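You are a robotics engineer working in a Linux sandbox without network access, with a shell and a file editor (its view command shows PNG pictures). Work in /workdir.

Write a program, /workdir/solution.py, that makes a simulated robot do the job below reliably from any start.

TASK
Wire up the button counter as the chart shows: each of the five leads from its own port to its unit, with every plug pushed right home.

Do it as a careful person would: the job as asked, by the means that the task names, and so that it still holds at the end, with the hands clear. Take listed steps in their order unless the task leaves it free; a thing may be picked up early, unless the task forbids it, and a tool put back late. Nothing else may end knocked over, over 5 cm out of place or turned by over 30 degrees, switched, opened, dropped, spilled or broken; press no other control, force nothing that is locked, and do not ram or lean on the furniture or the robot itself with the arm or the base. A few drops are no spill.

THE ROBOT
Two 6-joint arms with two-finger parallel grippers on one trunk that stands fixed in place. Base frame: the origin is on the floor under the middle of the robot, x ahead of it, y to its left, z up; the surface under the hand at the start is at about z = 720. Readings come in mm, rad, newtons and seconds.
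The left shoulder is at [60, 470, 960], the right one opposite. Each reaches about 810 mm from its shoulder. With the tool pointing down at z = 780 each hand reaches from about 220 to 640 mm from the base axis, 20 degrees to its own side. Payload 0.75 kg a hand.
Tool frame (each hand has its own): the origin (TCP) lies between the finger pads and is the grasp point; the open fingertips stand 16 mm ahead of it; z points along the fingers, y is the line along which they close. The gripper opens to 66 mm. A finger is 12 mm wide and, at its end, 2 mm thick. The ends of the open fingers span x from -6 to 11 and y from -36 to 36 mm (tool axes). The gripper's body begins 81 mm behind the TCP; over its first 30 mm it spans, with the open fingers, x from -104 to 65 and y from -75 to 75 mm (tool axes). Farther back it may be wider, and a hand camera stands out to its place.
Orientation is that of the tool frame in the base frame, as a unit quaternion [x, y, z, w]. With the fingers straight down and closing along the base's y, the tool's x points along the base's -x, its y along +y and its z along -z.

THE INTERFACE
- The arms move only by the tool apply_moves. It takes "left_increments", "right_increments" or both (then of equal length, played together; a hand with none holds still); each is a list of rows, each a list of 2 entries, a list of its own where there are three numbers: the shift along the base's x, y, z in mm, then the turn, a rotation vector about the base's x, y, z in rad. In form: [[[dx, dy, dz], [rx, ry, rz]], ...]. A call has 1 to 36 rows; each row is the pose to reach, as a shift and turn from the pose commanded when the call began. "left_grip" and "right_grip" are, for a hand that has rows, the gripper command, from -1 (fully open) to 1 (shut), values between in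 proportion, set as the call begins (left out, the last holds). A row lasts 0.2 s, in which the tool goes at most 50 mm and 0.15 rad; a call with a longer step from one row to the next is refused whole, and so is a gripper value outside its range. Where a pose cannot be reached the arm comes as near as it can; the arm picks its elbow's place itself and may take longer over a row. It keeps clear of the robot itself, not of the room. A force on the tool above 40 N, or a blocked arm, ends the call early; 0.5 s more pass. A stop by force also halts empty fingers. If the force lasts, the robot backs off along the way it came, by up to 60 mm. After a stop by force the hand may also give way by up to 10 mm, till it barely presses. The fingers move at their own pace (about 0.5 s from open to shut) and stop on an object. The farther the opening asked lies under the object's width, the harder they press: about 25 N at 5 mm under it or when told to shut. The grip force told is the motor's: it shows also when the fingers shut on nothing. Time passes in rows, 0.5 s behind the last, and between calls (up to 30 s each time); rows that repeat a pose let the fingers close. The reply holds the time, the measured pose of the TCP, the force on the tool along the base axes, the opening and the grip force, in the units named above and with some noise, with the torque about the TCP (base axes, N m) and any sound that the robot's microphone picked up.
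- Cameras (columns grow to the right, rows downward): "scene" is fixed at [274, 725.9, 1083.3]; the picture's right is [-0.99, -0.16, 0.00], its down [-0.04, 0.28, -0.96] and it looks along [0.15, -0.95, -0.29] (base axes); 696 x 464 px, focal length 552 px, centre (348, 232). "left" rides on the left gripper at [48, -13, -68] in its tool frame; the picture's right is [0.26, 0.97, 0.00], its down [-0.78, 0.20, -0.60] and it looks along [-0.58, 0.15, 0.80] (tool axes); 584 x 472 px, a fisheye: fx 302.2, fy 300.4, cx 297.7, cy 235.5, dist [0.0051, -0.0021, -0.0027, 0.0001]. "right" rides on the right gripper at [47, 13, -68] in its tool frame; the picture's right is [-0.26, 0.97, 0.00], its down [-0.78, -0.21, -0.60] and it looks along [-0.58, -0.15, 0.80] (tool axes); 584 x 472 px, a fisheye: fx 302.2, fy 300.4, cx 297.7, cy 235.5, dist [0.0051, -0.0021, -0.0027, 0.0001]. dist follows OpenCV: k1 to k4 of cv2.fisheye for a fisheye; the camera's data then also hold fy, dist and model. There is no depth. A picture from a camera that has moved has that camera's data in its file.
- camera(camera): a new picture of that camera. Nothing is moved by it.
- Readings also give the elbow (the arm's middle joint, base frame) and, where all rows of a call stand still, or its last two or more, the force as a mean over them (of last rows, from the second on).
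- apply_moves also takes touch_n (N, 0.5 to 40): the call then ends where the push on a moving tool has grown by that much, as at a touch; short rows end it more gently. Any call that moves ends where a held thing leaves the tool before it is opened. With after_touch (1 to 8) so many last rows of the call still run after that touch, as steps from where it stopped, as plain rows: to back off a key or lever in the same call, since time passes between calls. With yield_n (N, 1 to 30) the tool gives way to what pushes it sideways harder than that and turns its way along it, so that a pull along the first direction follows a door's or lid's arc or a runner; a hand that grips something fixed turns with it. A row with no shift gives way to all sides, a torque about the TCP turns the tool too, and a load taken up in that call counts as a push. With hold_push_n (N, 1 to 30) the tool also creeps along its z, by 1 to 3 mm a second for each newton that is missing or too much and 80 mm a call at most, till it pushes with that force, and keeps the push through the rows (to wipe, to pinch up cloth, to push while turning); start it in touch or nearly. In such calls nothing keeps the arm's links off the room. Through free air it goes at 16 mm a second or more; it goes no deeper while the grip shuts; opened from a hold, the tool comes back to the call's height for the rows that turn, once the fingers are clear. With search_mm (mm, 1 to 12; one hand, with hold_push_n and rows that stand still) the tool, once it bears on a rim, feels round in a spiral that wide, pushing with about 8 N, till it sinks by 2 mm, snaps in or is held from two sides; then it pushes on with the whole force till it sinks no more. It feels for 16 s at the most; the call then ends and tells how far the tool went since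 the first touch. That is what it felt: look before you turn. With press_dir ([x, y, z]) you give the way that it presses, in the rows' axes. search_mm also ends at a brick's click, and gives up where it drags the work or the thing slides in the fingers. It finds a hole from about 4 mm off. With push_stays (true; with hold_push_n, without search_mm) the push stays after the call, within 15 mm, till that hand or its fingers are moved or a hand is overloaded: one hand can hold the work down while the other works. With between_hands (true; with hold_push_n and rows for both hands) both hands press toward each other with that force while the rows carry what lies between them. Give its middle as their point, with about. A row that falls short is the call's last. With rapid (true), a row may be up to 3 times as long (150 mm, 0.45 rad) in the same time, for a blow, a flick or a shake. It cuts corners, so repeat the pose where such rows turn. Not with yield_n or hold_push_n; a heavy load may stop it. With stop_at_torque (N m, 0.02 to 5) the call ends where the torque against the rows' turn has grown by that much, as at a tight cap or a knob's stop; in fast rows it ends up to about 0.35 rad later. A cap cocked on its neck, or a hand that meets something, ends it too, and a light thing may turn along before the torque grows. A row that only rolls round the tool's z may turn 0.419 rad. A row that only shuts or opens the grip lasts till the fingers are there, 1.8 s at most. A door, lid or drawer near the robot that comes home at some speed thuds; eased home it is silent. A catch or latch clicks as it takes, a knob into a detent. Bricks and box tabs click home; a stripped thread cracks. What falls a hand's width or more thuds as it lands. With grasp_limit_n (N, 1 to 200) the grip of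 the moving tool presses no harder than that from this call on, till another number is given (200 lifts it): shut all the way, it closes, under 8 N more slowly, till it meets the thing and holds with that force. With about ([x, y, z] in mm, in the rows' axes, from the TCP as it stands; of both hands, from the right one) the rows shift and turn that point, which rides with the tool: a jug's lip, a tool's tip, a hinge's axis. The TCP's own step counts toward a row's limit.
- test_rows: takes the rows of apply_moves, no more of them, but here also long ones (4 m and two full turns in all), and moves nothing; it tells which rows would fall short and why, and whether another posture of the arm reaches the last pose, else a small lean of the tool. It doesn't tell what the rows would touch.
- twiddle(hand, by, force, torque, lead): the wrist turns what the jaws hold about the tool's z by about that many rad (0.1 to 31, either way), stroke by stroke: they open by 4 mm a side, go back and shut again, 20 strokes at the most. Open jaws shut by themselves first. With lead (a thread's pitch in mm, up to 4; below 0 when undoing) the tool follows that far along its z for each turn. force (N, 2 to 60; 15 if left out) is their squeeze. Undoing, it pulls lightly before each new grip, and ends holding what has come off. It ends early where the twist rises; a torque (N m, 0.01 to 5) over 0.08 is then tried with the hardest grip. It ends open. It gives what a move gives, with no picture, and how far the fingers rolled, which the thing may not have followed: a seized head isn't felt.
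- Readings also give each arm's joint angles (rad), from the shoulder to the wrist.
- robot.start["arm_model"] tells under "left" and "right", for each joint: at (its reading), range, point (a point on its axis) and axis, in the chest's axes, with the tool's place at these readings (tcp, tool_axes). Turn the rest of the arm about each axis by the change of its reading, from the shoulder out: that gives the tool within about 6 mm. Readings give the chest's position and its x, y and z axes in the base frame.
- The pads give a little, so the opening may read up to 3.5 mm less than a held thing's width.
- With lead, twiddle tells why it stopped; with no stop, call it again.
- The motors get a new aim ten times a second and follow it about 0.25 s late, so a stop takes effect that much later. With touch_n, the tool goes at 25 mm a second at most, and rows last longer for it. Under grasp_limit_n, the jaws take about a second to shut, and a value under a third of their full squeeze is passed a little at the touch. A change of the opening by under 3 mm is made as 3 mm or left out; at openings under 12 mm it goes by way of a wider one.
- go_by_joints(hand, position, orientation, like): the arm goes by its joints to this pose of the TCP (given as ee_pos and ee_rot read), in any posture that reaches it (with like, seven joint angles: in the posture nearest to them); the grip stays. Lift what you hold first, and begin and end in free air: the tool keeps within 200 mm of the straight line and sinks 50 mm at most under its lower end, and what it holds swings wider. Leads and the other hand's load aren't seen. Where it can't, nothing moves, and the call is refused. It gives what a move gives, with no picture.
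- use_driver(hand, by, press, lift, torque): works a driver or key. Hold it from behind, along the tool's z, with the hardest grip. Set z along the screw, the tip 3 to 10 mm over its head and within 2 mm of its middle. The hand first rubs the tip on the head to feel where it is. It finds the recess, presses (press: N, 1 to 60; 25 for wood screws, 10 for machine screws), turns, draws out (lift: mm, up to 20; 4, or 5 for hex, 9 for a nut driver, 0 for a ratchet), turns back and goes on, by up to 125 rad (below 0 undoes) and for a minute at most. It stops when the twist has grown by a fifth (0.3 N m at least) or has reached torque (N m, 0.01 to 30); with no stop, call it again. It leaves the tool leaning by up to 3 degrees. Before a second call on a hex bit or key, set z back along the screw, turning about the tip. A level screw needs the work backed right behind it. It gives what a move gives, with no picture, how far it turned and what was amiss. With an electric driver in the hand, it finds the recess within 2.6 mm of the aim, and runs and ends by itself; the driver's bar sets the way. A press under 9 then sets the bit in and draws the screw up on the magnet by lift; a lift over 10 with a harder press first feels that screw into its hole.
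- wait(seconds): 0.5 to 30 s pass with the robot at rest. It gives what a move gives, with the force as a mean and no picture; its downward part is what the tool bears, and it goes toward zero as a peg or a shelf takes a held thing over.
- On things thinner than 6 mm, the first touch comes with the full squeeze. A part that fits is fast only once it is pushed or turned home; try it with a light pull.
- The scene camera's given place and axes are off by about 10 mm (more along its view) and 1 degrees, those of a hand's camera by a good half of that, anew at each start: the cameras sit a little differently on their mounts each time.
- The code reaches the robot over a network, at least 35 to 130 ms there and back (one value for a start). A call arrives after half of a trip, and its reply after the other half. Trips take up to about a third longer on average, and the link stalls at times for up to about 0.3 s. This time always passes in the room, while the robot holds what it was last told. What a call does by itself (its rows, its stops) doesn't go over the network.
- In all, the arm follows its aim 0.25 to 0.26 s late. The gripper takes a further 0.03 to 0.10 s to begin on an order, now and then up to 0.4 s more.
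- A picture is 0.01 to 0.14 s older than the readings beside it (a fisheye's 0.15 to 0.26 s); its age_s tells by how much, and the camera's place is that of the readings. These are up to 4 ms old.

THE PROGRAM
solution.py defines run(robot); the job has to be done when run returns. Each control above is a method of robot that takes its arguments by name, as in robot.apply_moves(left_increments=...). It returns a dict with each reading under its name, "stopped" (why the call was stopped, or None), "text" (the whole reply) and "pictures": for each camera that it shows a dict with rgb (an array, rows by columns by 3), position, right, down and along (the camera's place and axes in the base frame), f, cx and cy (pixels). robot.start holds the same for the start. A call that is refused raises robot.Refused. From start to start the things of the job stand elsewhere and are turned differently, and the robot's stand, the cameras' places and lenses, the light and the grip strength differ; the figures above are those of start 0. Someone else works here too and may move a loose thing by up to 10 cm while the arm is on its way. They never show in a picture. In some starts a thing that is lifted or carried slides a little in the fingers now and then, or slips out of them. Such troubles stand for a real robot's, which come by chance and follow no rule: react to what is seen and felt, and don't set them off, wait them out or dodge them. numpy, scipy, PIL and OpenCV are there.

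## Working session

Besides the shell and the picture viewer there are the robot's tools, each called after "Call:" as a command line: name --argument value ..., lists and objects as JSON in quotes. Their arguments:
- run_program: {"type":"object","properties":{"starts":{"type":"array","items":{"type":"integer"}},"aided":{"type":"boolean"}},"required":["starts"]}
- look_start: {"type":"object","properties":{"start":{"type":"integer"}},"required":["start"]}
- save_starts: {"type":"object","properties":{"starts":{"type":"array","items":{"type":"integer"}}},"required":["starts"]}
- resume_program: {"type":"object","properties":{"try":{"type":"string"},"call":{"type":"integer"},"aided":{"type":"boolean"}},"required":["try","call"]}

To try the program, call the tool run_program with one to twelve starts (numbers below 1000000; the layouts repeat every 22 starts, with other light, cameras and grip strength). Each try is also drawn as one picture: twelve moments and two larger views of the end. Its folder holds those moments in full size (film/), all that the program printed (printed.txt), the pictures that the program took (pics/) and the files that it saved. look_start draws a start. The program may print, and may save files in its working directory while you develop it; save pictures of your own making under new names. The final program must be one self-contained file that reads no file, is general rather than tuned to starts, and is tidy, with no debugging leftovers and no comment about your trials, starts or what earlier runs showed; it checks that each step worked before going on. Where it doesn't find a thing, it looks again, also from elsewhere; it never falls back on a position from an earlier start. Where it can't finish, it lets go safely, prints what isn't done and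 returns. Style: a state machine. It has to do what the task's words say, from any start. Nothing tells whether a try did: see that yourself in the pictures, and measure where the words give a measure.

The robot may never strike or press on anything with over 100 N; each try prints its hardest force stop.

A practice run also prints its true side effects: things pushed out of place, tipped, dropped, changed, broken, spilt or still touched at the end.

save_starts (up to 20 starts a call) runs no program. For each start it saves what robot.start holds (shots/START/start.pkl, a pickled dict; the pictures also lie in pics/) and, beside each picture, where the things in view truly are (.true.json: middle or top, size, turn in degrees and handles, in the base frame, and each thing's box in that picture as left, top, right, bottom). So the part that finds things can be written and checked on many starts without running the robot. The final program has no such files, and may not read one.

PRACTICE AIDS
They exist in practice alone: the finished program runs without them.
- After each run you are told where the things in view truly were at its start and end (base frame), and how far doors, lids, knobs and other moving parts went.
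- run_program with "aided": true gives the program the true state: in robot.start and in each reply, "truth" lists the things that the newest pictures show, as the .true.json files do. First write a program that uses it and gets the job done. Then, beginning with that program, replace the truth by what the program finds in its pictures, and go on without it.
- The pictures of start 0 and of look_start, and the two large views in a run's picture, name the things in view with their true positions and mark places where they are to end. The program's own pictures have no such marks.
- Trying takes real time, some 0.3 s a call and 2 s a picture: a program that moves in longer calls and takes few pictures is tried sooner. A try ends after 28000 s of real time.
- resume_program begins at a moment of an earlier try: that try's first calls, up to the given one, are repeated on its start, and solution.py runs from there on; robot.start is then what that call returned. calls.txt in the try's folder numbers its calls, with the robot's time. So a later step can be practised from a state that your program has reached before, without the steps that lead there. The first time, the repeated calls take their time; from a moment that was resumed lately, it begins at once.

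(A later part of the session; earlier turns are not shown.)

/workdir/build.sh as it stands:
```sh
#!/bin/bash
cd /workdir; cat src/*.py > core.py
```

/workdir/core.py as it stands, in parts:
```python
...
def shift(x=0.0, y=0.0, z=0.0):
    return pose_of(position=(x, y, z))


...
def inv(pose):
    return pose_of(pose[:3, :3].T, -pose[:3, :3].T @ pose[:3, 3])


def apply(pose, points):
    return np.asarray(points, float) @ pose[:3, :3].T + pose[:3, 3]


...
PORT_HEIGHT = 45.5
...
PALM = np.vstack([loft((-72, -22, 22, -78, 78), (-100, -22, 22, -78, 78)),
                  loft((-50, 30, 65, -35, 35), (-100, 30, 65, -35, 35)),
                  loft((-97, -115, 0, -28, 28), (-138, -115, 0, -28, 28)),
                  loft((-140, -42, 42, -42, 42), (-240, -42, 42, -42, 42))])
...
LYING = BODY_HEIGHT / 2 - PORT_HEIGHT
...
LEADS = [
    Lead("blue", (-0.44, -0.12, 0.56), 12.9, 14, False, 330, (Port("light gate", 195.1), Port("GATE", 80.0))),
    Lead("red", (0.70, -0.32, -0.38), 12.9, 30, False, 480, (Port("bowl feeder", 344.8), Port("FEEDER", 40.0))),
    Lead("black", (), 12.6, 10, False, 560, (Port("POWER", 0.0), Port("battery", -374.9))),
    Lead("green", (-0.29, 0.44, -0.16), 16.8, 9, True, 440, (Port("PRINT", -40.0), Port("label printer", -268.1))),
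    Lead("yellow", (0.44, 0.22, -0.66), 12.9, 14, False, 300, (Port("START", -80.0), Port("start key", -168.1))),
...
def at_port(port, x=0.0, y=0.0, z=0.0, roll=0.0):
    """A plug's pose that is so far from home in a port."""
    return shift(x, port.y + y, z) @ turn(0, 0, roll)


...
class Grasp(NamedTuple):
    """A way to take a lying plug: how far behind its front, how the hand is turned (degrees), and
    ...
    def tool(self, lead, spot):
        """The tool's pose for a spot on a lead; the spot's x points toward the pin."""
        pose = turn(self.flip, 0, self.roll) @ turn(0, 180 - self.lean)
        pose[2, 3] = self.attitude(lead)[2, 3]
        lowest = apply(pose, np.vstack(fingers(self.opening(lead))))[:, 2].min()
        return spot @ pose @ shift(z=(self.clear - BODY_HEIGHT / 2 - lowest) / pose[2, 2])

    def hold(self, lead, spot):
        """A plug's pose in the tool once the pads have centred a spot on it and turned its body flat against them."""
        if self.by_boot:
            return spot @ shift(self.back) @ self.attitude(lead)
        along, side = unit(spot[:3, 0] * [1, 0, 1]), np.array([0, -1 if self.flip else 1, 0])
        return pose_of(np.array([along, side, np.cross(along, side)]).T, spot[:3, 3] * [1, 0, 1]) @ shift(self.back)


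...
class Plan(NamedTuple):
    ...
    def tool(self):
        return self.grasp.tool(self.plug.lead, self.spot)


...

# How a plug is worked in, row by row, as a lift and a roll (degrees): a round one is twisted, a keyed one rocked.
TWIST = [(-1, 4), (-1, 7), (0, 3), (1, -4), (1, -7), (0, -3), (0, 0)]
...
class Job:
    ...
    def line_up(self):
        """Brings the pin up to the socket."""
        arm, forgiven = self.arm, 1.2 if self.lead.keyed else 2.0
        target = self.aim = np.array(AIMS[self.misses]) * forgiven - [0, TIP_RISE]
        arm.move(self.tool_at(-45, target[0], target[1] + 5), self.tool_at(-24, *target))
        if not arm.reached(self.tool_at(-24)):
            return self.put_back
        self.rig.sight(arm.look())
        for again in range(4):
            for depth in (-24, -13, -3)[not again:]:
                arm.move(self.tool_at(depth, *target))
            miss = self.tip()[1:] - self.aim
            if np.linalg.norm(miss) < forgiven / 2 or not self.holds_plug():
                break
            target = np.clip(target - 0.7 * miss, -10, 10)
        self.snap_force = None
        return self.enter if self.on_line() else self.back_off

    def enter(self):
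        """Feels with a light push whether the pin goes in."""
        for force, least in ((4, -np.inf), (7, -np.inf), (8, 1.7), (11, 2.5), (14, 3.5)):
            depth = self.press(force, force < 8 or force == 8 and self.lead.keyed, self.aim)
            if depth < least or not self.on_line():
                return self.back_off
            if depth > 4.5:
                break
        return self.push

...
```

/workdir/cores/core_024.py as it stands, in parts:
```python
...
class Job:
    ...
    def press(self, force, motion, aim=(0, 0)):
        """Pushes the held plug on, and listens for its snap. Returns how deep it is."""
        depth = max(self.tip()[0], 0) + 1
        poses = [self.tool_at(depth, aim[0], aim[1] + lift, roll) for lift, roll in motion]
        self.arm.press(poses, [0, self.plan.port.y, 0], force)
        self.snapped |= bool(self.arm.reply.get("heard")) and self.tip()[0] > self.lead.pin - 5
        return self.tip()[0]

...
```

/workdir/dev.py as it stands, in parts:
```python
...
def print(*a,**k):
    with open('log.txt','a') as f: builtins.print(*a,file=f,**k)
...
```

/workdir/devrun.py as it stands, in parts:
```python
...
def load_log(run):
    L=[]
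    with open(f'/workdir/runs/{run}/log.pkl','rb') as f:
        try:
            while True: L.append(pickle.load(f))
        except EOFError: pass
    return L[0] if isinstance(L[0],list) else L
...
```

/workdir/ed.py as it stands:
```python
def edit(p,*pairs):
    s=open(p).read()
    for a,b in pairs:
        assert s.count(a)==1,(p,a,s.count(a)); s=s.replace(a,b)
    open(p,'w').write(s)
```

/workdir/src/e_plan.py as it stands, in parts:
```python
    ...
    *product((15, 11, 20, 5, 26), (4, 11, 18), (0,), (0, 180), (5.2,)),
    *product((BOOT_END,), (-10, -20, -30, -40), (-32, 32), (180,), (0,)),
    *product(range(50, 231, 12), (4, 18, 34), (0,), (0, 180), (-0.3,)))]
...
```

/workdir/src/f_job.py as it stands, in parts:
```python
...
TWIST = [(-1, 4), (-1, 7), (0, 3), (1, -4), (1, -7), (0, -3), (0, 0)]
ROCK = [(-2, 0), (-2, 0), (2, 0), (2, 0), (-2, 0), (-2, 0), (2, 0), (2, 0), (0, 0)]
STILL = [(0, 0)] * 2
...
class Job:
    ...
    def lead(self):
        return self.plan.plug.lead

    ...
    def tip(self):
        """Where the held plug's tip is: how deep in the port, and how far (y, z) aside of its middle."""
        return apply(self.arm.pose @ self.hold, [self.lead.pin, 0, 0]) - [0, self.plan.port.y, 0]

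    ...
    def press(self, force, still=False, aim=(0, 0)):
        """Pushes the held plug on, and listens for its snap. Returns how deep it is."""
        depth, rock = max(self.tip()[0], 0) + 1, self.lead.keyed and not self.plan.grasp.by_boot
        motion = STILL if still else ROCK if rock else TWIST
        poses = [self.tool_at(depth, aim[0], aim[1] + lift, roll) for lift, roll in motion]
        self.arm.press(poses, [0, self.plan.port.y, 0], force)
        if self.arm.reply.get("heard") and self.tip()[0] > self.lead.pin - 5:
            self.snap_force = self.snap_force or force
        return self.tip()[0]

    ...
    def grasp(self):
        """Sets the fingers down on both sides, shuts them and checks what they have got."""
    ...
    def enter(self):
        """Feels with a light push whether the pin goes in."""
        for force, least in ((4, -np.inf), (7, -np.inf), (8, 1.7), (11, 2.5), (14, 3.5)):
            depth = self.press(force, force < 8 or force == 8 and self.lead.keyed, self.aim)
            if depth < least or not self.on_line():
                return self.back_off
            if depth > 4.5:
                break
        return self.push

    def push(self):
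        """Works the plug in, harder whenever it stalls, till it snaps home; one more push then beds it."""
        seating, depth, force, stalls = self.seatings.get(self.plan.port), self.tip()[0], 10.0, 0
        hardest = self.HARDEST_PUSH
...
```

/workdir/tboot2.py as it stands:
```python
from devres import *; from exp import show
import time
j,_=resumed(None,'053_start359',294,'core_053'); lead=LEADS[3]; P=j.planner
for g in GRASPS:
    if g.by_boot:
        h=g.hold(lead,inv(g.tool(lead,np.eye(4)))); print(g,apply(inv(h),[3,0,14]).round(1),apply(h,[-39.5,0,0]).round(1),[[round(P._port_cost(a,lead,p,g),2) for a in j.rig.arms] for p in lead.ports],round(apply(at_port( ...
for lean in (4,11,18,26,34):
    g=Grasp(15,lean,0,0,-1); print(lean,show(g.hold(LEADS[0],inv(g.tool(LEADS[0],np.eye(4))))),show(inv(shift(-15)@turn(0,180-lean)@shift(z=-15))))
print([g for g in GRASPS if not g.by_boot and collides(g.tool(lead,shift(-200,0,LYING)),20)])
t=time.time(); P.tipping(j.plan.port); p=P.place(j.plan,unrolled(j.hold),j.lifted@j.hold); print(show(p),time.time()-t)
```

```bash
cd /workdir && python3 - <<'E'
from ed import edit
edit('src/f_job.py',
('''        depth, rock = max(self.tip()[0], 0) + 1, self.lead.keyed and not self.plan.grasp.by_boot
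        motion = STILL if still else ROCK if rock else TWIST
''','''        depth = max(self.tip()[0], 0) + 1
        motion = STILL if still or self.plan.grasp.by_boot else ROCK if self.lead.keyed else TWIST
'''),
('''        """Feels with a light push whether the pin goes in."""''','''        """Feels with a light push whether the pin goes in. A plug that is held by its boot is then taken anew."""'''),
('''            if depth > 4.5:
                break
        return self.push
''','''            if depth > 4.5:
                break
        if self.plan.grasp.by_boot:
            self.press(11)
            return self.release
        return self.push
'''))
edit('src/e_plan.py',('(-10, -20, -30, -40), (-32, 32)','(-25, -30, -35, -40), (-32, 32)'))
E
./build.sh; python3 tboot2.py | head -9; cat runs/036_start271/brief.txt | head -12;  cat runs/036_start293/brief.txt | head -14
```

```text
Grasp(back=42, lean=-25, roll=-32, flip=180, clear=0) [-39.3   1.    0.7] [ 2.3 -0.  15. ] [[inf, inf], [np.float64(0.03), inf]] 16
Grasp(back=42, lean=-25, roll=32, flip=180, clear=0) [-39.3  -1.    0.7] [ 2.3 -0.  15. ] [[inf, inf], [np.float64(0.41), inf]] 16
Grasp(back=42, lean=-30, roll=-32, flip=180, clear=0) [-39.4   1.2   0.8] [ 2.2 -0.  15.2] [[inf, inf], [np.float64(0.01), inf]] 13
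Grasp(back=42, lean=-30, roll=32, flip=180, clear=0) [-39.4  -1.2   0.8] [ 2.2  0.  15.2] [[inf, inf], [np.float64(0.92), inf]] 13
Grasp(back=42, lean=-35, roll=-32, flip=180, clear=0) [-39.4   1.3   0.8] [ 2.  -0.  15.2] [[inf, inf], [np.float64(0.05), inf]] 10
Grasp(back=42, lean=-35, roll=32, flip=180, clear=0) [-39.4  -1.3   0.8] [ 2.  -0.  15.2] [[inf, inf], [inf, inf]] 10
Grasp(back=42, lean=-40, roll=-32, flip=180, clear=0) [-39.5   1.4   0.9] [ 1.9 -0.  15.3] [[inf, inf], [np.float64(0.22), inf]] 7
Grasp(back=42, lean=-40, roll=32, flip=180, clear=0) [-39.5  -1.4   0.9] [ 1.9  0.  15.3] [[inf, inf], [inf, inf]] 7
4 [-15.    0.   12.4 180.   -4.  180. ] [-15.   0.  16. 180.  -4. 180.]
 i
  35 yel(-30,-303,-83) r(15,18,15,0,0.7)>start k: w12.0 h.78 4:4 7:8 10:15* 10:15 gap-0.1/-0.3 i
  71 gre(-39,158,82)? r(182,18,0,0,-0.3)s109 move: w2.5 SET_DOWN i
  94 yel(-61,4,52) r(15,18)>START: w11.7 h.78 4:2 7:5 10:9 10:11 13:14* 13:15 gap-0.1/-0.3 i
 135 gre(-23,4,32) r(15,26,-10,0,0.7)>PRINT: w10.8 SET_DOWN
 155 gre(-185,65,86) r(15,18)>PRINT: w10.8 SET_DOWN i
 177 gre(-161,-302,-62) r(15,18)>PRINT: w10.8 SET_DOWN
 197 gre(-186,7,53) r(15,11)>PRINT: w10.8 SET_DOWN
 217 gre(-173,-43,35) r(15,11)>PRINT: w10.8 SET_DOWN i
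 241 gre(-202,-16,48) r(15,11)>PRINT: w10.8 SET_DOWN i
 265 gre(-132,-415,-56) r(15,4)>label p: w10.8 SET_DOWN
 285 gre(-199,-55,21) r(15,18,-10,0,0.7)>PRINT: w10.8 SET_DOWN i
 i
  35 yel(-30,-303,-83) r(15,18,15,0,0.7)>start k: w12.1 h.72 4:1 7:4 8:10 10:13 10:15* 10:15 gapNone/-0.3 i
  70 gre(-39,156,82)? r(182,18,0,0,-0.3)s109 move: w2.5 SET_DOWN i INSPECT-FAIL i
 102 yel(-263,-212,131) r(15,18)>START: w12.1 h.76 4:2 7:8 10:15* 10:15 gap0.5/-0.3 i
 132 blu(-103,-19,-92) r(15,18,10,0,0.7)>GATE: w12.1 h.76 4:2 7:2 8:8 10:11 10:11 13:13 13:15* 13:16 gap-0.5/-0.3 i
 168 gre(-138,-147,-54) r(74,18,0,0,-0.3) move: w2.2 SET_DOWN i
 192 gre(-163,-159,-52) r(50,18,0,0,-0.3) move: w1.9 SET_DOWN
 212 gre(-186,-203,-68) r(15,18)>PRINT: w10.8 SET_DOWN
 231 gre(-192,15,39) r(15,11)>PRINT: w10.8 SET_DOWN i
 252 gre(-162,-3,29) r(15,11)>PRINT: w10.8 SET_DOWN
 271 gre(-200,51,42) r(15,18)>PRINT: w10.8 SET_DOWN i
 293 gre(-73,-20,-2) r(15,18)>PRINT: w10.8 SET_DOWN
 318 gre(-204,146,67) r(15,18)>PRINT: w10.8 SET_DOWN i
 339 gre(-201,-186,-60) r(15,18)>PRINT: w10.8 SET_DOWN
```

```bash
cd /workdir && grep -n -E "^ *(1[4-9][0-9]|20[0-9]) " runs/036_start271/log.txt | cut -c1-150 | head -30; cat > solution.py <<'E'
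import sys; sys.path.insert(0,'/workdir')
import devsol
def run(robot): devsol.run(robot, most=330, resume=('036_start271',195,'core_036'), until=lambda j,s,t: s=='release' and t=='survey' and not j.wanted[devsol.LEADS[3]])
E
cp core.py cores/core_064.py
```

```text
60: 143 lift     -> set_down 
61: 147 set_down -> survey 
62: 153 survey   -> choose blu(-98,348,87) blu(-106,-20,-94) red(-133,340,92) red(-136,-185,-92) bla(-101,-434,-87) bla(-146,172,96) gre(-185,65,86) g
63: 155 choose   -> approach green [-184, 81, -40, 87, -1, -1] 1.82 right (15, 18, 0, 0, 0.7) PRINT direct slide [ -1. -20.] err [-2.6, 4.6, -2.4, 15.
64: 155 approach -> grasp 
66: 158 grasp    -> lift w 10.8/32 err [-0.4  1.  -3.  89.9  0. ] roll 0 pads [-16.2   0.    1.4]
67: 163 lift     -> set_down 
68: 167 set_down -> survey 
69: 173 survey   -> choose blu(-98,348,87) blu(-107,-19,-92) red(-133,340,92) red(-136,-184,-92) bla(-98,-431,-85) bla(-146,172,96) gre(-134,-427,-37)
70: 175 choose   -> inspect green [-150, -313, -40, -58, 2, 10] 1.57 right (15, 18, 0, 0, 0.7) PRINT direct slide [-10.  17.] err [2.1, 0.3, -1.7, -31
71: 175 inspect  -> choose 
72: 177 choose   -> approach green [-154, -317, -40, -63, 1, -3] 1.73 right (15, 18, 0, 0, 0.7) PRINT direct slide [-9. 18.] err [-0.7, -3.4, -2.8, -3
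73: 177 approach -> grasp 
75: 180 grasp    -> lift w 10.8/33 err [  0.6  -3.   -3.  155.7  -0. ] roll 0 pads [-18.    0.    1.7]
76: 185 lift     -> set_down 
77: 189 set_down -> survey 
78: 195 survey   -> choose blu(-98,348,87) blu(-107,-19,-93) red(-133,340,92) red(-137,-185,-92) bla(-98,-434,-85) bla(-148,173,96) gre(-186,7,53) gre
79: 197 choose   -> approach green [-177, 20, -39, 54, 0, 1] 1.85 right (15, 11, 0, 0, 0.7) PRINT direct slide [-12. -16.] err [-2.3, 2.8, -1.9, 8.9, 
80: 197 approach -> grasp 
82: 200 grasp    -> lift w 10.8/33 err [ -0.   -0.3  -3.  123.3   0. ] roll 0 pads [-16.5   0.    1. ]
83: 205 lift     -> set_down 
84: 209 set_down -> survey 
```

Call:
resume_program --try "036_start271" --call 195 --aided true

```text
start 271: the program ran to its end; ended at 839 s after 341 calls; force stops 1, the hardest at 40 N; side effects: none; picture: runs/064_start271/film.png
truly, at the start (base frame, mm): blue lead middle [447.0, 65.0, 722.0]; blue plug middle [451.0, 251.0, 726.0], turned -1.0 degrees; blue plug middle [443.0, -121.0, 726.0], turned 178.0 degrees; red lead middle [423.0, -22.0, 723.0]; red plug middle [416.0, 251.0, 726.0], turned 3.0 degrees; red plug middle [408.0, -295.0, 726.0], turned 177.0 degrees; black lead middle [427.0, -228.0, 722.0]; black plug middle [398.0, 73.0, 726.0], turned 5.0 degrees; black plug middle [444.0, -530.0, 726.0], turned -176.0 degrees; green lead middle [465.0, -183.0, 723.0]; green plug middle [507.0, 56.0, 726.0], turned -7.0 degrees; green plug middle [423.0, -422.0, 726.0], turned 166.0 degrees; yellow lead middle [501.0, -230.0, 723.0]; yellow plug middle [475.0, -56.0, 727.0], turned 14.0 degrees; yellow plug middle [516.0, -405.0, 726.0], turned -174.0 degrees; new sieve middle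 [387.0, 390.0, 733.0], turned -90.0 degrees
truly, at the end (base frame, mm): blue lead middle [443.0, 26.0, 742.0]; blue plug middle [533.0, 95.0, 766.0], turned -90.0 degrees; blue plug middle [533.0, -20.0, 766.0], turned -90.0 degrees; red lead middle [416.0, 44.0, 732.0]; red plug middle [541.0, 245.0, 766.0], turned -90.0 degrees; red plug middle [388.0, -225.0, 726.0], turned 179.0 degrees; black lead middle [407.0, -198.0, 728.0]; black plug middle [531.0, -100.0, 766.0], turned -90.0 degrees; black plug middle [370.0, -474.0, 726.0], turned 176.0 degrees; green lead middle [392.0, -342.0, 731.0]; green plug middle [360.0, -138.0, 728.0], turned -137.0 degrees; green plug middle [479.0, -409.0, 730.0], turned -72.0 degrees; yellow lead middle [438.0, -220.0, 751.0]; yellow plug middle [533.0, -180.0, 766.0], turned -90.0 degrees; yellow plug middle [533.0, -268.0, 766.0], turned -90.0 degrees; new sieve middle [387.0, 390.0, 733.0], turned -90.0 degrees
Not pushed home: red lead at FEEDER, black lead at battery, green lead at PRINT, green lead at label printer
```

```bash
cd /workdir && cat runs/064_start271/brief.txt; grep -n "choose" runs/064_start271/log.txt | grep green | cut -c1-190
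```

```text
 197 gre(-186,7,53) r(15,11)>PRINT: w10.8 SET_DOWN i
 221 gre(-134,-403,-70) r(15,11)>label p: w10.8 SET_DOWN
 247 gre(-161,-404,-97) r(42,-35,-32,180,0)>label p: <254 force> w4.6 b.81 SET_DOWN PUT_BACK i
 277 bla(-147,174,96) r(15,34,-10,0,0.7)>POWER: w12.0 h.57 4:1 7:3 8:6 10:10* 10:10 gap-0.4/-0.3 i
 310 blu(-97,349,88) l(15,26)>light g: w11.7 h.87 4:4 7:8 10:12 10:14* 10:15 gap0.7/-0.3 i
 343 blu(-99,-61,-55) r(15,26)>GATE: w12.0 h.70 4:2 7:5 10:12 10:16* 10:16 gap-0.8/-0.3 i
 378 red(-131,340,93) l(15,18)>bowl fe: w11.7 h.85 4:4 7:8 10:17 10:22 10:28* 10:30 gap0.1/-0.3 i i
 417 gre(-150,-389,-87) r(42,-25,32,180,0)>label p: w6.4 b.78 4:2 7:2 8:2 11:2 BACK_OFF b.78 4:2 BACK_OFF gapNone/30.2 w0.0 RESEAT gapNone/30.2 RECOVER i
 494 gre(-45,-310,6) r(42,-25,-32,180,0)>label p: w6.4 b.80 4:2 7:2 8:2 11:2 BACK_OFF
END calls 536 cpu 46 wall 820 missing ['FEEDER', 'battery', 'PRINT', 'label printer']
2: 197 choose   -> approach green [-177, 20, -39, 54, 0, 1] 1.85 right (15, 11, 0, 0, 0.7) PRINT direct slide [-12. -16.] err [-2.3, 2.8, -1.9, 8.9, -0.4]
9: 219 choose   -> inspect green [-138, -394, -38, 110, 4, 91] 1.58 right (15, 11, 0, 0, 0.7) label printer direct slide [  7. -19.] err [1.1, -0.4, 0.1, 151.4, 3.6]
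11: 221 choose   -> approach green [-129, -419, -36, -70, -4, 93] 1.59 right (15, 11, 0, 0, 0.7) label printer direct slide [-7. 19.] err [-0.7, 5.8, -0.1, -29.4, -4.5]
18: 247 choose   -> approach green [-164, -420, -40, -97, 1, 85] 1.69 right (42, -35, -32, 180, 0) label printer direct slide [ 2. 20.] err [-2.9, -1.4, -2.4, -21.1, 1.0]
116: 415 choose   -> inspect green [-150, -404, -38, -89, 0, 90] 1.88 right (42, -25, 32, 180, 0) label printer direct slide [-0. 20.] err [-0.5, -0.5, -0.5, -16.6, -0.5]
118: 417 choose   -> approach green [-150, -405, -40, -88, 0, -18] 1.86 right (42, -25, 32, 180, 0) label printer direct slide [-1. 20.] err [-0.7, -1.9, -2.8, -15.6, -0.0]
146: 492 choose   -> inspect green [-28, -314, -39, 11, -2, 2] 1.77 right (42, -25, -32, 180, 0) label printer direct slide [-20.  -4.] err [2.0, -3.4, -4.4, -174.9, -2.2]
148: 494 choose   -> approach green [-29, -309, -39, 7, -1, 7] 1.67 right (42, -25, -32, 180, 0) label printer direct slide [-20.  -2.] err [1.0, 3.2, -3.6, -179.0, -1.2]
```

```bash
cd /workdir && sed -n '18,32p;116,175p' runs/064_start271/log.txt | cut -c1-210
```

```text
 247 choose   -> approach green [-164, -420, -40, -97, 1, 85] 1.69 right (42, -35, -32, 180, 0) label printer direct slide [ 2. 20.] err [-2.9, -1.4, -2.4, -21.1, 1.0]
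 247 approach -> grasp 
      call 254 miss 7.2 [-163.5 -365.5  -23.9] [-2.2  2.7  4.6]  stopped in row 3 (right hand): the force on the tool passed its limit at 40 N (t 
      shut 4.6 33.1
 250 grasp    -> lift w 4.6/33 err [ -0.   -2.9  -0.6 -88.7   3. ] roll 0 pads [-44.8   4.9   3.2]
 255 lift     -> present 
      boot share 0.81 moved [ 0.9  3.8  1.1  1.9 -0.   0.2]
 259 present  -> set_down w 4.6/33 err [ 3.3 -2.1  2.4 -0.7  0.3] roll 0 pads [-45.6   2.6   2.1]
 261 set_down -> put_back 
 261 put_back -> survey 
 267 survey   -> choose blu(-98,348,87) blu(-108,-18,-94) red(-133,340,92) red(-138,-184,-92) bla(-99,-432,-85) bla(-149,174,96) gre(-198,44,58) gre(-147,-394,-85)
 275 choose   -> inspect black [-151, 190, -40, 96, 1, -1] 1.91 right (15, 34, -10, 0, 0.7) POWER direct slide [  2. -20.] err [-0.8, 1.2, -0.5, -0.8, 1.2]
 275 inspect  -> choose 
 277 choose   -> approach black [-150, 191, -40, 97, 1, 0] 1.92 right (15, 34, -10, 0, 0.7) POWER direct slide [  2. -20.] err [0.7, 1.8, -0.7, -0.3, 0.9]
 277 approach -> grasp 
 415 choose   -> inspect green [-150, -404, -38, -89, 0, 90] 1.88 right (42, -25, 32, 180, 0) label printer direct slide [-0. 20.] err [-0.5, -0.5, -0.5, -16.6, -0.5]
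 415 inspect  -> choose 
 417 choose   -> approach green [-150, -405, -40, -88, 0, -18] 1.86 right (42, -25, 32, 180, 0) label printer direct slide [-1. 20.] err [-0.7, -1.9, -2.8, -15.6, -0.0]
 417 approach -> grasp 
      shut 6.4 32.9
 420 grasp    -> lift w 6.4/32 err [  -0.5   -0.4    0.4 -156.6   -0. ] roll 0 pads [-39.8  -1.8   1.1]
 424 lift     -> present 
      boot share 0.78 moved [ 0.5 -0.2  2.2  0.6 -2.1  0.5]
 428 present  -> line_up w 6.4/32 err [  1.4   2.5   0.9 179.7   0. ] roll 0 pads [-40.3  -1.2   0.3]
 431 line_up  -> enter 
      F 4s [ 1.5 -0.9 -1.4] err [   1.7    2.     1.1 -180.    -0. ] [-7.7  0.   3.7]  
      F 7s [ 1.6 -0.9 -1.4] err [   1.8    2.     1.1 -180.    -0. ] [-12.6  -0.5   3.1]  
      F 8s [ 1.7 -0.9 -1.4] err [   1.9    2.     1.1 -180.    -0. ] [-13.7  -1.5   4. ]  
      F 11w [ 1.7 -0.8 -1.7] err [   1.9    2.1    0.9 -180.     0.1] [-20.1  -1.8   5.1]  
 444 enter    -> back_off 
 448 back_off -> present 
      boot share 0.78 moved [ 0.  -0.2 -0.   0.4  0.1  0.7]
 450 present  -> line_up w 6.4/32 err [   1.3    1.3    0.5 -178.7    0.8] roll 0 pads [-40.3  -0.8   0.3]
 452 line_up  -> enter 
      F 4s [ 2.2 -0.3 -1.1] err [   0.4   -1.5    0.4 -175.9    6.1] [-7.1  0.4  2.1]  
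 465 enter    -> back_off 
 466 back_off -> release 
      gap label printer None True true [ 30.2  45.9  35.5 174.    0. ]
 467 release  -> reseat 
      shut 0.0 23.2
 472 reseat   -> release 
      gap label printer None True true [ 30.2  45.9  35.5 174.    0. ]
 477 release  -> recover 
 482 recover  -> survey 
 484 survey   -> choose red(-151,-112,-74)! bla(-104,-373,-79) gre(-172,47,93) gre(-44,-317,11)
 492 choose   -> inspect green [-28, -314, -39, 11, -2, 2] 1.77 right (42, -25, -32, 180, 0) label printer direct slide [-20.  -4.] err [2.0, -3.4, -4.4, -174.9, -2.2]
 492 inspect  -> choose 
 494 choose   -> approach green [-29, -309, -39, 7, -1, 7] 1.67 right (42, -25, -32, 180, 0) label printer direct slide [-20.  -2.] err [1.0, 3.2, -3.6, -179.0, -1.2]
 494 approach -> grasp 
      shut 6.4 32.9
 497 grasp    -> lift w 6.4/32 err [  -1.4    1.7   -1.6 -173.    -1. ] roll 0 pads [-37.9   1.1   0.7]
 501 lift     -> present 
      boot share 0.80 moved [  2.2   1.    3.1  -2.7  -4.1 -11.5]
 505 present  -> line_up w 6.7/33 err [   1.5   -0.2   -0.2 -179.6   -0.9] roll 0 pads [-40.2  -1.9  -0. ]
 508 line_up  -> enter 
      F 4s [1.8 1.  0.2] err [  1.   -0.2  -0.4 178.   -0. ] [-8.2 -2.3  2.1]  
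      F 7s [ 2.  -0.9 -1.2] err [  1.2  -1.1  -0.5 176.2   1.5] [-14.2  -2.5   2.4]  
      F 8s [ 2.4 -1.6 -1.9] err [  1.6  -1.6  -1.3 174.8   2.4] [-15.6  -4.4   3.6]  
      F 11w [ 2.4 -1.7 -2. ] err [  1.6  -1.7  -1.4 174.8   2.2] [-19.8  -4.4   2.6]  
 521 enter    -> back_off 
 525 back_off -> present 
too many calls
END calls 536 cpu 46 wall 820 missing ['FEEDER', 'battery', 'PRINT', 'label printer']
```

```bash
cd /workdir && cat > tcalls.py <<'E'
import sys; from devrun import *; import numpy as np
run=sys.argv[1]; off=int(sys.argv[2]); L=load_log(run)
for n in map(int,sys.argv[3:]):
    name,kw,rep=L[n-off]
    print(n,name,{k:(len(v) if isinstance(v,list) else v) for k,v in kw.items()},rep.get('right_ee_pos'),rep.get('right_force'),rep.get('right_joint angles'),rep.get('right_grip_width'),rep.get('stopped'))
E
python3 tcalls.py 064_start271 195 251 252 253 254 255 256; cat pv.py; ls runs/064_start271/pics | head -30
```

```text
251 apply_moves {'right_increments': 3} [382.3, -440.7, 747.0] [-2.2, -0.2, 3.2] [0.55, 0.578, 0.0, 2.344, -1.433, 0.808, 0.508] 14.0 None
252 apply_moves {'right_increments': 3} [386.4, -448.3, 738.1] [-2.8, -0.1, 2.9] [0.517, 0.611, 0.0, 2.334, -1.485, 0.798, 0.539] 14.0 None
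253 apply_moves {'right_increments': 3} [388.3, -449.9, 735.3] [-14.9, 7.1, 22.7] [0.511, 0.625, 0.0, 2.332, -1.511, 0.799, 0.562] 14.0 None
254 apply_moves {'right_increments': 3} [388.6, -449.5, 735.6] [-2.2, 2.7, 4.6] [0.513, 0.627, 0.0, 2.33, -1.51, 0.805, 0.553] 14.0 stopped in row 3 (right hand): the force on the tool passed its limit at 40 N (the readings are from after the stop); the commanded pose is now the measured one
255 apply_moves {'right_increments': 3, 'right_grip': 1.0} [388.4, -449.3, 735.5] [-0.1, 0.3, 0.6] [0.513, 0.627, 0.0, 2.33, -1.511, 0.803, 0.553] 4.6 None
256 apply_moves {'right_increments': 3} [392.5, -453.8, 740.0] [0.0, 0.6, -3.1] [0.489, 0.606, 0.0, 2.332, -1.511, 0.792, 0.532] 4.6 None
"""montage of the hand pictures of a run at the given calls (or the next picture after each)"""
import sys,pickle,cv2; from mont import mont
run=sys.argv[1]; L=__import__('devrun').load_log(run); ims=[];lab=[]
for n in map(int,sys.argv[4:]):
    while L[n][0]!='camera': n+=1
    ims.append(L[n][2]['pictures'][L[n][1]['camera']]['rgb'][:350,40:550,::-1].copy()); lab.append('%d %s'%(n,L[n][1]['camera']))
mont(ims,'/workdir/tmp/pv.png',int(sys.argv[2]),float(sys.argv[3]),lab)
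229_right.json
229_right.png
231_right.json
231_right.png
234_right.json
234_right.png
244_right.json
244_right.png
251_right.json
251_right.png
253_right.json
253_right.png
255_right.json
255_right.png
258_right.json
258_right.png
261_right.json
261_right.png
271_right.json
271_right.png
277_right.json
277_right.png
279_right.json
279_right.png
281_right.json
281_right.png
284_right.json
284_right.png
286_right.json
286_right.png
```

```bash
cd /workdir && cat > tboot3.py <<'E'
from core import *
lead=LEADS[3]
for lean in (-15,-20,-25,-30,-35,-40):
  for roll in (-32,-28,-24):
    g=Grasp(42,lean,roll,180,0); t=g.tool(lead,shift(0,0,LYING)); P=apply(t,PALM); i=P[:,2].argmin()
    h=g.hold(lead,inv(g.tool(lead,np.eye(4)))); Q=apply(at_port(lead.ports[1])@inv(h),PALM); k=Q[:,2].argmin()
    print(lean,roll,'table: %.1f'%(P[i,2]+PORT_HEIGHT),PALM[i],'port %.1f'%(Q[k,2]+PORT_HEIGHT),PALM[k],apply(h,[-39,0,0]).round(1))
E
python3 tboot3.py; python3 pv.py 064_start271 3 0.8 51 64 72 223 233 235
```

```text
-15 -32 table: 32.7 [-22.  78. -72.] port 20.3 [-22. -78. -72.] [ 2.9 -0.  14.7]
-15 -28 table: 39.6 [-22.  78. -72.] port 12.7 [-22. -78. -72.] [ 2.9 -0.  14.2]
-15 -24 table: 46.4 [-22.  78. -72.] port 5.3 [-22. -78. -72.] [ 2.9 -0.  13.7]
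-20 -32 table: 29.2 [-22.  78. -72.] port 18.2 [-22. -78. -72.] [ 2.8 -0.  15. ]
-20 -28 table: 36.0 [-22.  78. -72.] port 10.8 [-22. -78. -72.] [ 2.8 -0.  14.5]
-20 -24 table: 42.7 [-22.  78. -72.] port 3.6 [-22. -78. -72.] [ 2.8 -0.  13.9]
-25 -32 table: 25.3 [-22.  78. -72.] port 15.7 [-22. -78. -72.] [ 2.7 -0.  15.2]
-25 -28 table: 31.9 [-22.  78. -72.] port 8.6 [-22. -78. -72.] [ 2.7 -0.  14.7]
-25 -24 table: 38.4 [-22.  78. -72.] port 1.7 [-22. -78. -72.] [ 2.7 -0.  14.1]
-30 -32 table: 20.8 [-22.  78. -72.] port 12.9 [-22. -78. -72.] [ 2.6 -0.  15.4]
-30 -28 table: 27.3 [-22.  78. -72.] port 6.2 [-22. -78. -72.] [ 2.6 -0.  14.8]
-30 -24 table: 31.3 [-115.   28.  -97.] port -0.4 [-22. -78. -72.] [ 2.6 -0.  14.2]
-35 -32 table: 14.6 [-115.   28.  -97.] port 9.9 [-22. -78. -72.] [ 2.5 -0.  15.5]
-35 -28 table: 16.7 [-115.   28.  -97.] port 3.5 [-22. -78. -72.] [ 2.5 -0.  14.9]
-35 -24 table: 18.8 [-115.   28.  -97.] port -2.7 [-22. -78. -72.] [ 2.5 -0.  14.3]
-40 -32 table: 2.8 [-115.   28.  -97.] port 6.6 [-22. -78. -72.] [ 2.3 -0.  15.6]
-40 -28 table: 4.4 [-115.   28.  -97.] port 0.6 [-22. -78. -72.] [ 2.3 -0.  14.9]
-40 -24 table: 6.0 [-115.   28.  -97.] port -5.2 [-22. -78. -72.] [ 2.3 -0.  14.3]
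```

View /workdir/tmp/pv.png

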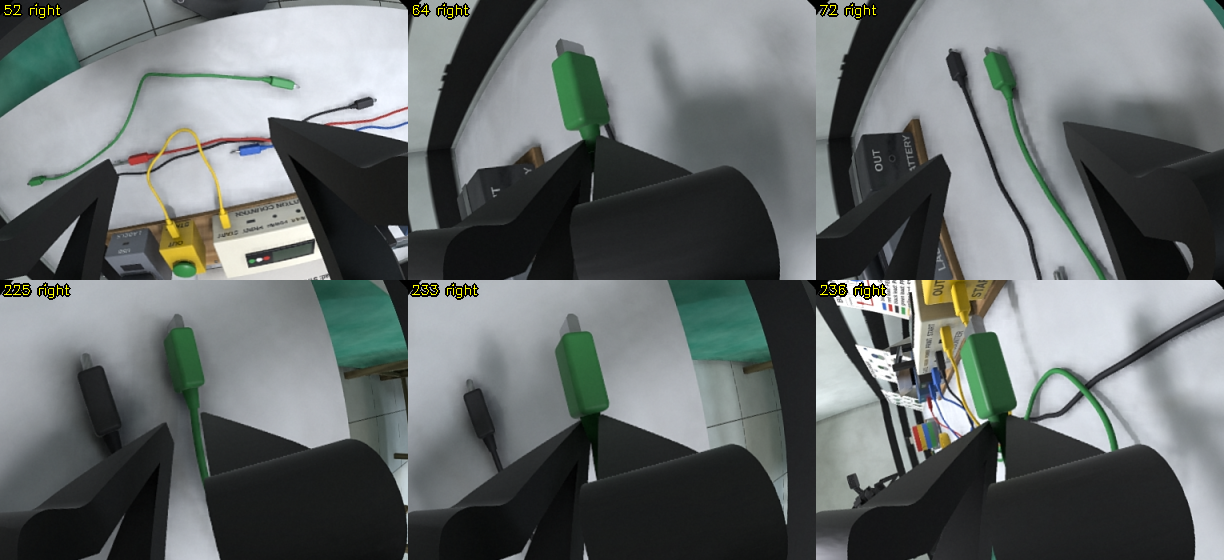

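```bash
cd /workdir && python3 tcalls.py 064_start271 195 $(seq 418 466) | cut -c1-150 | sed -e "s/apply_moves//" -e "s/'right_increments'://"
```

```text
418  { 2, 'right_grip': 0.5909090909090908} [446.1, -418.1, 805.2] [5.6, 1.3, -2.3] [0.311, 0.766, 0.0, 1.436, -0.351, 1
419  { 5} [422.3, -440.5, 762.4] [1.0, -0.4, 1.5] [0.283, 0.782, 0.0, 1.59, -0.38, 1.389, -1.344] 13.8 None
420 camera {'camera': 'right'} None None None None None
421  { 3} [416.2, -446.3, 753.1] [1.5, 0.8, 1.5] [0.269, 0.794, 0.0, 1.611, -0.375, 1.365, -1.332] 13.8 None
422  { 3} [410.4, -452.0, 742.3] [2.1, 0.3, 1.1] [0.26, 0.805, 0.0, 1.641, -0.386, 1.325, -1.323] 13.8 None
423  { 3} [407.5, -454.7, 737.7] [4.5, 3.6, 5.4] [0.257, 0.805, 0.0, 1.662, -0.391, 1.299, -1.321] 13.3 None
424  { 3, 'right_grip': 1.0} [407.2, -455.0, 737.6] [3.6, 2.8, 6.3] [0.257, 0.805, 0.0, 1.663, -0.393, 1.297, -1.321] 6.
425  { 2} [404.5, -456.9, 738.7] [4.1, 1.6, -3.6] [0.251, 0.803, 0.0, 1.667, -0.389, 1.306, -1.326] 6.4 None
426  { 3} [407.1, -435.6, 743.9] [0.5, 0.4, -3.3] [0.293, 0.796, 0.0, 1.644, -0.358, 1.325, -1.299] 6.4 None
427  { 5} [405.2, -434.7, 811.5] [4.2, 1.1, -2.9] [0.298, 0.637, 0.0, 1.669, -0.351, 1.459, -1.34] 6.4 None
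428 camera {'camera': 'right'} None None None None None
429  { 36} [385.3, -380.7, 805.2] [3.4, -0.5, -3.4] [-0.264, 0.529, 0.0, 2.264, 1.293, 1.1, 0.997] 6.4 None
430  { 10} [380.8, -370.3, 793.2] [-1.9, -0.2, 3.1] [-0.229, 0.534, 0.0, 2.438, 1.676, 1.026, 1.475] 6.4 None
431 camera {'camera': 'right'} None None None None None
432  { 5} [451.3, -368.5, 762.0] [-2.8, 0.9, 1.2] [-0.164, 0.689, 0.0, 2.157, 1.649, 0.969, 1.658] 6.4 None
433 camera {'camera': 'right'} None None None None None
434  { 3} [463.2, -369.2, 760.9] [-3.7, -0.4, 3.1] [-0.157, 0.702, 0.0, 2.112, 1.635, 0.958, 1.698] 6.4 None
435  { 3} [473.0, -369.1, 760.2] [-2.6, -0.7, 2.3] [-0.154, 0.716, 0.0, 2.073, 1.62, 0.955, 1.726] 6.4 None
436  { 3} [452.3, -368.6, 763.3] [3.4, -0.2, -3.9] [-0.161, 0.681, 0.0, 2.157, 1.648, 0.956, 1.667] 6.4 None
437  { 3} [461.8, -368.5, 764.4] [-3.3, -1.1, 3.6] [-0.157, 0.689, 0.0, 2.119, 1.628, 0.958, 1.702] 6.4 None
438  { 3} [472.5, -368.8, 764.3] [-4.6, -0.8, 2.6] [-0.152, 0.702, 0.0, 2.082, 1.62, 0.953, 1.728] 6.4 None
439  { 3} [452.2, -367.5, 763.0] [3.8, 0.6, -3.4] [-0.159, 0.684, 0.0, 2.155, 1.646, 0.96, 1.662] 6.4 None
440  { 3} [460.9, -369.0, 762.0] [-3.3, 0.0, 3.1] [-0.159, 0.696, 0.0, 2.121, 1.635, 0.96, 1.688] 6.4 None
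441  { 3} [470.1, -368.8, 762.4] [-3.7, 0.5, 3.3] [-0.154, 0.703, 0.0, 2.084, 1.611, 0.953, 1.728] 6.4 None
442  { 3} [450.5, -368.4, 763.7] [3.2, -0.9, -3.6] [-0.162, 0.681, 0.0, 2.164, 1.653, 0.963, 1.651] 6.4 None
443  { 3} [460.8, -369.0, 763.0] [-2.8, -0.3, 2.4] [-0.161, 0.695, 0.0, 2.121, 1.628, 0.963, 1.695] 6.4 None
444  { 3} [470.7, -368.9, 761.4] [-2.1, -0.5, 1.9] [-0.154, 0.709, 0.0, 2.082, 1.616, 0.953, 1.724] 6.4 None
445  { 3} [477.0, -369.8, 762.5] [-7.7, 0.0, 3.7] [-0.152, 0.712, 0.0, 2.061, 1.613, 0.949, 1.735] 6.4 None
446  { 3} [477.1, -369.8, 762.5] [-12.6, -0.5, 3.1] [-0.152, 0.712, 0.0, 2.061, 1.611, 0.949, 1.735] 6.4 None
447  { 3} [477.2, -369.8, 762.5] [-13.7, -1.5, 4.0] [-0.152, 0.712, 0.0, 2.061, 1.611, 0.949, 1.735] 6.2 None
448  { 3} [477.2, -369.7, 762.4] [-20.1, -1.8, 5.1] [-0.152, 0.712, 0.0, 2.061, 1.611, 0.949, 1.738] 6.2 None
449  { 2} [477.0, -369.8, 761.7] [0.4, -0.2, -0.3] [-0.152, 0.714, 0.0, 2.061, 1.611, 0.949, 1.735] 6.4 None
450  { 3} [456.5, -369.0, 760.0] [2.5, 0.0, -2.7] [-0.159, 0.695, 0.0, 2.14, 1.648, 0.953, 1.662] 6.4 None
451  { 5} [380.9, -368.6, 793.3] [2.6, 0.3, -3.9] [-0.211, 0.513, 0.0, 2.44, 1.676, 0.993, 1.518] 6.4 None
452 camera {'camera': 'right'} None None None None None
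453  { 5} [449.9, -369.8, 760.9] [-3.3, -0.4, 3.2] [-0.162, 0.682, 0.0, 2.171, 1.665, 0.951, 1.635] 6.4 None
454 camera {'camera': 'right'} None None None None None
455  { 3} [460.7, -368.4, 761.8] [-3.3, 0.0, 1.8] [-0.154, 0.691, 0.0, 2.126, 1.637, 0.948, 1.693] 6.4 None
456  { 3} [469.9, -367.4, 760.8] [-2.9, -0.4, 1.4] [-0.145, 0.7, 0.0, 2.087, 1.618, 0.932, 1.724] 6.2 None
457  { 3} [450.9, -368.9, 764.2] [3.8, -0.7, -3.7] [-0.159, 0.672, 0.0, 2.169, 1.66, 0.949, 1.655] 6.2 None
458  { 3} [461.5, -370.0, 764.3] [-3.2, 0.2, 2.5] [-0.157, 0.682, 0.0, 2.128, 1.635, 0.944, 1.696] 6.2 None
459  { 3} [471.5, -368.9, 764.4] [-4.4, 0.2, 2.0] [-0.15, 0.695, 0.0, 2.089, 1.623, 0.942, 1.73] 6.2 None
460  { 3} [450.8, -367.0, 763.2] [2.9, 0.2, -3.5] [-0.152, 0.672, 0.0, 2.168, 1.658, 0.942, 1.655] 6.2 None
461  { 3} [461.7, -369.3, 764.1] [-2.9, 1.1, 1.7] [-0.155, 0.682, 0.0, 2.128, 1.639, 0.944, 1.689] 6.2 None
462  { 3} [471.8, -370.5, 763.7] [-3.8, -0.6, 2.0] [-0.154, 0.696, 0.0, 2.094, 1.635, 0.941, 1.71] 6.2 None
463  { 3} [449.1, -366.5, 763.5] [3.3, -1.3, -4.1] [-0.152, 0.67, 0.0, 2.175, 1.665, 0.946, 1.653] 6.2 None
464  { 3} [459.7, -366.8, 762.5] [-2.8, 0.2, 2.4] [-0.148, 0.686, 0.0, 2.133, 1.646, 0.942, 1.684] 6.2 None
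465  { 3} [472.1, -366.4, 764.0] [-4.0, 0.4, 2.2] [-0.141, 0.695, 0.0, 2.087, 1.627, 0.937, 1.726] 6.2 None
466  { 3} [477.5, -368.6, 763.1] [-7.1, 0.4, 2.1] [-0.145, 0.702, 0.0, 2.068, 1.621, 0.934, 1.733] 2.3 None
```

```bash
cd /workdir && python3 - <<'E'
from ed import edit
edit('src/f_job.py',
('''        arm, forgiven = self.arm, 1.2 if self.lead.keyed else 2.0
''','''        arm, forgiven = self.arm, 1.2 if self.lead.keyed and not self.plan.grasp.by_boot else 2.0
'''),
('''        for force, least in ((4, -np.inf), (7, -np.inf), (8, 1.7), (11, 2.5), (14, 3.5)):
''','''        for force, least in GENTLE_FEELS if self.plan.grasp.by_boot else FEELS:
'''),
('''# How a plug is worked in,''','''# The pushes (N) that feel whether a pin goes in, each with the depth that it must reach. A boot bears less.
FEELS = [(4, -np.inf), (7, -np.inf), (8, 1.7), (11, 2.5), (14, 3.5)]
GENTLE_FEELS = [(3, -np.inf), (6, 2.8), (8, 3.8)]

# How a plug is worked in,'''))
edit('src/e_plan.py',('(-25, -30, -35, -40), (-32, 32), (180,), (0,))','(-25, -30), (-32, 32), (180,), (-2,))'))
E
./build.sh; python3 tboot2.py | head -4; cp core.py cores/core_065.py; cat > solution.py <<'E'
import sys; sys.path.insert(0,'/workdir')
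import devsol
def run(robot): devsol.run(robot, most=150, resume=('053_start359',294,'core_053'), until=lambda j,s,t: s=='release' and t=='survey' and not j.wanted[devsol.LEADS[3]])
E
```

```text
Grasp(back=42, lean=-25, roll=-32, flip=180, clear=-2) [-38.2  -1.   -0.6] [ 2.3 -0.  12.4] [[inf, inf], [np.float64(0.03), inf]] 14
Grasp(back=42, lean=-25, roll=32, flip=180, clear=-2) [-38.2   1.   -0.6] [ 2.3  0.  12.4] [[inf, inf], [np.float64(0.43), inf]] 14
Grasp(back=42, lean=-30, roll=-32, flip=180, clear=-2) [-38.   -0.8  -0.5] [ 2.2 -0.  12.4] [[inf, inf], [np.float64(0.01), inf]] 12
Grasp(back=42, lean=-30, roll=32, flip=180, clear=-2) [-38.    0.8  -0.5] [ 2.2  0.  12.4] [[inf, inf], [np.float64(0.95), inf]] 12
```

Call:
resume_program --try "053_start359" --call 294 --aided true

```text
start 359: the program ran to its end; ended at 567 s after 53 calls; force stops 0; side effects: none; picture: runs/065_start359/film.png
truly, at the start (base frame, mm): blue lead middle [447.0, 65.0, 722.0]; blue plug middle [451.0, 251.0, 726.0], turned -1.0 degrees; blue plug middle [443.0, -121.0, 726.0], turned 178.0 degrees; red lead middle [423.0, -22.0, 723.0]; red plug middle [416.0, 251.0, 726.0], turned 3.0 degrees; red plug middle [408.0, -295.0, 726.0], turned 177.0 degrees; black lead middle [427.0, -228.0, 722.0]; black plug middle [398.0, 73.0, 726.0], turned 5.0 degrees; black plug middle [444.0, -530.0, 726.0], turned -176.0 degrees; green lead middle [465.0, -183.0, 723.0]; green plug middle [507.0, 56.0, 726.0], turned -7.0 degrees; green plug middle [423.0, -422.0, 726.0], turned 166.0 degrees; yellow lead middle [501.0, -230.0, 723.0]; yellow plug middle [475.0, -56.0, 727.0], turned 14.0 degrees; yellow plug middle [516.0, -405.0, 726.0], turned -174.0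 degrees; new sieve middle [387.0, 390.0, 733.0], turned -90.0 degrees
truly, at the end (base frame, mm): blue lead middle [447.0, 65.0, 722.0]; blue plug middle [451.0, 251.0, 726.0], turned -2.0 degrees; blue plug middle [441.0, -121.0, 726.0], turned 177.0 degrees; red lead middle [421.0, -19.0, 734.0]; red plug middle [404.0, 218.0, 726.0], turned -12.0 degrees; red plug middle [541.0, -60.0, 766.0], turned -90.0 degrees; black lead middle [422.0, -233.0, 730.0]; black plug middle [388.0, 67.0, 726.0], turned 6.0 degrees; black plug middle [530.0, -475.0, 766.0], turned -90.0 degrees; green lead middle [442.0, -229.0, 741.0]; green plug middle [530.0, -140.0, 766.0], turned -90.0 degrees; green plug middle [530.0, -368.0, 766.0], turned 90.0 degrees; yellow lead middle [455.0, -199.0, 743.0]; yellow plug middle [533.0, -180.0, 766.0], turned -90.0 degrees; yellow plug middle [533.0, -268.0, 766.0], turned -90.0 degrees; new sieve middle [387.0, 390.0, 733.0], turned -90.0 degrees
```

```bash
cd /workdir && cat runs/065_start359/brief.txt; tail -n +5 runs/065_start359/log.txt | cut -c1-170 | head -50
```

```text
 SET_DOWN i
 304 gre(-164,-345,-123) r(42,-25,-32,180,-2)>label p: w6.3 b.82 3:3 6:5 11:6 gap6.8/5.2 w16.0 RESEAT 10:5 10:8 10:9* 10:10 gap0.8/0.2
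END calls 347 cpu 6 wall 138 missing ['light gate', 'GATE', 'bowl feeder', 'POWER']
 304 choose   -> approach green [-174, -358, -41, -123, 5, 90] 1.67 right (42, -25, -32, 180, -2) label printer direct slide [11. 17.] err [-1.8, -1.6, -2.2, -162.3, 4.8]
 304 approach -> grasp 
      shut 6.3 33.3
 307 grasp    -> lift w 6.3/33 err [ 0.4 -1.5 -2.6 96.3  9. ] roll 0 pads [-40.8  -0.   -1.5]
 312 lift     -> present 
      boot share 0.82 moved [-0.2  4.7 -0.1  6.8 -2.3  0. ]
 316 present  -> line_up w 6.3/32 err [  3.   -0.4   1.4 179.7   0.6] roll 0 pads [-40.9   0.1   0.3]
 318 line_up  -> enter 
      F 3s [3.2 0.3 1. ] err [  2.4  -0.    1.4 178.5   1.8] [-5.6 -1.8  1.6]  
      F 6s [ 4.8 -0.5  0.8] err [  2.    0.2   1.2 178.3   1.8] [-9.4 -3.2  3.2]  
      F 11w [ 5.9 -1.2  0.8] err [  3.1  -0.4   1.4 178.1   2.1] [-16.2  -4.2   3.4]  
 325 enter    -> release 
      gap label printer 6.8 8.4 true [  5.2   3.9   0.5 171.    2. ]
 328 release  -> reseat 
      shut 16.0 32.7
 333 reseat   -> push 
      F 10w [ 5.  -0.4  0.3] err [  0.2  -0.5   0.7 179.    1.7] [-15.5  -1.1  -0.7]  
      F 10w [ 7.6 -0.2  0.3] err [ -0.2  -0.3   0.7 179.    0.8] [-13.7  -2.1  -0.5]  
      call 341 miss 0.9 [ -20.7 -268.3   12.9] [-13.5  -1.9  -1.1] snap  
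      F 10w [ 9.2 -0.3  0.4] err [  0.4  -0.3  -0.  179.8   1.1] [-13.5  -1.9  -1.1] snap 
      F 10w [ 9.5 -0.1  0.3] err [  0.7  -0.1  -0.1 179.8   1.1] [-19.   -3.5   3.5]  
 338 push     -> release 
      gap label printer 0.8 0.0 true [   0.2   -0.1   -0.5 -180.     1. ]
 342 release  -> survey 
until
END calls 347 cpu 6 wall 138 missing ['light gate', 'GATE', 'bowl feeder', 'POWER']
```

```bash
cd /workdir && cat > solution.py <<'E'
import sys; sys.path.insert(0,'/workdir')
import devsol
def run(robot): devsol.run(robot, most=600, resume=('036_start293',229,'core_036'), until=lambda j,s,t: s=='release' and t=='survey' and not j.wanted[devsol.LEADS[3]])
E
cp core.py cores/core_066.py
```

```text
(no output)
```

Call:
resume_program --try "036_start293" --call 229 --aided true

```text
start 293: the program ran to its end; ended at 1369 s after 612 calls; force stops 0; side effects: none; picture: runs/066_start293/film.png
truly, at the start (base frame, mm): blue lead middle [447.0, 65.0, 722.0]; blue plug middle [451.0, 251.0, 726.0], turned -1.0 degrees; blue plug middle [443.0, -121.0, 726.0], turned 178.0 degrees; red lead middle [423.0, -22.0, 723.0]; red plug middle [416.0, 252.0, 726.0], turned 3.0 degrees; red plug middle [408.0, -295.0, 726.0], turned 177.0 degrees; black lead middle [427.0, -228.0, 722.0]; black plug middle [398.0, 73.0, 726.0], turned 5.0 degrees; black plug middle [444.0, -530.0, 726.0], turned -176.0 degrees; green lead middle [465.0, -183.0, 723.0]; green plug middle [507.0, 56.0, 726.0], turned -7.0 degrees; green plug middle [423.0, -422.0, 726.0], turned 166.0 degrees; yellow lead middle [501.0, -230.0, 723.0]; yellow plug middle [475.0, -56.0, 727.0], turned 14.0 degrees; yellow plug middle [516.0, -405.0, 726.0], turned -174.0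 degrees; new sieve middle [387.0, 390.0, 733.0], turned -90.0 degrees
truly, at the end (base frame, mm): blue lead middle [435.0, 42.0, 744.0]; blue plug middle [533.0, 95.0, 766.0], turned -90.0 degrees; blue plug middle [533.0, -20.0, 766.0], turned -90.0 degrees; red lead middle [416.0, 83.0, 737.0]; red plug middle [541.0, 245.0, 766.0], turned -90.0 degrees; red plug middle [541.0, -60.0, 766.0], turned -90.0 degrees; black lead middle [420.0, -248.0, 737.0]; black plug middle [531.0, -100.0, 766.0], turned -90.0 degrees; black plug middle [530.0, -475.0, 766.0], turned -91.0 degrees; green lead middle [378.0, -234.0, 731.0]; green plug middle [338.0, -50.0, 729.0], turned 62.0 degrees; green plug middle [530.0, -368.0, 766.0], turned -91.0 degrees; yellow lead middle [440.0, -229.0, 743.0]; yellow plug middle [533.0, -180.0, 766.0], turned -90.0 degrees; yellow plug middle [533.0, -268.0, 766.0], turned -90.0 degrees; new sieve middle [387.0, 390.0, 733.0], turned -90.0 degrees
Not pushed home: green lead at PRINT
```

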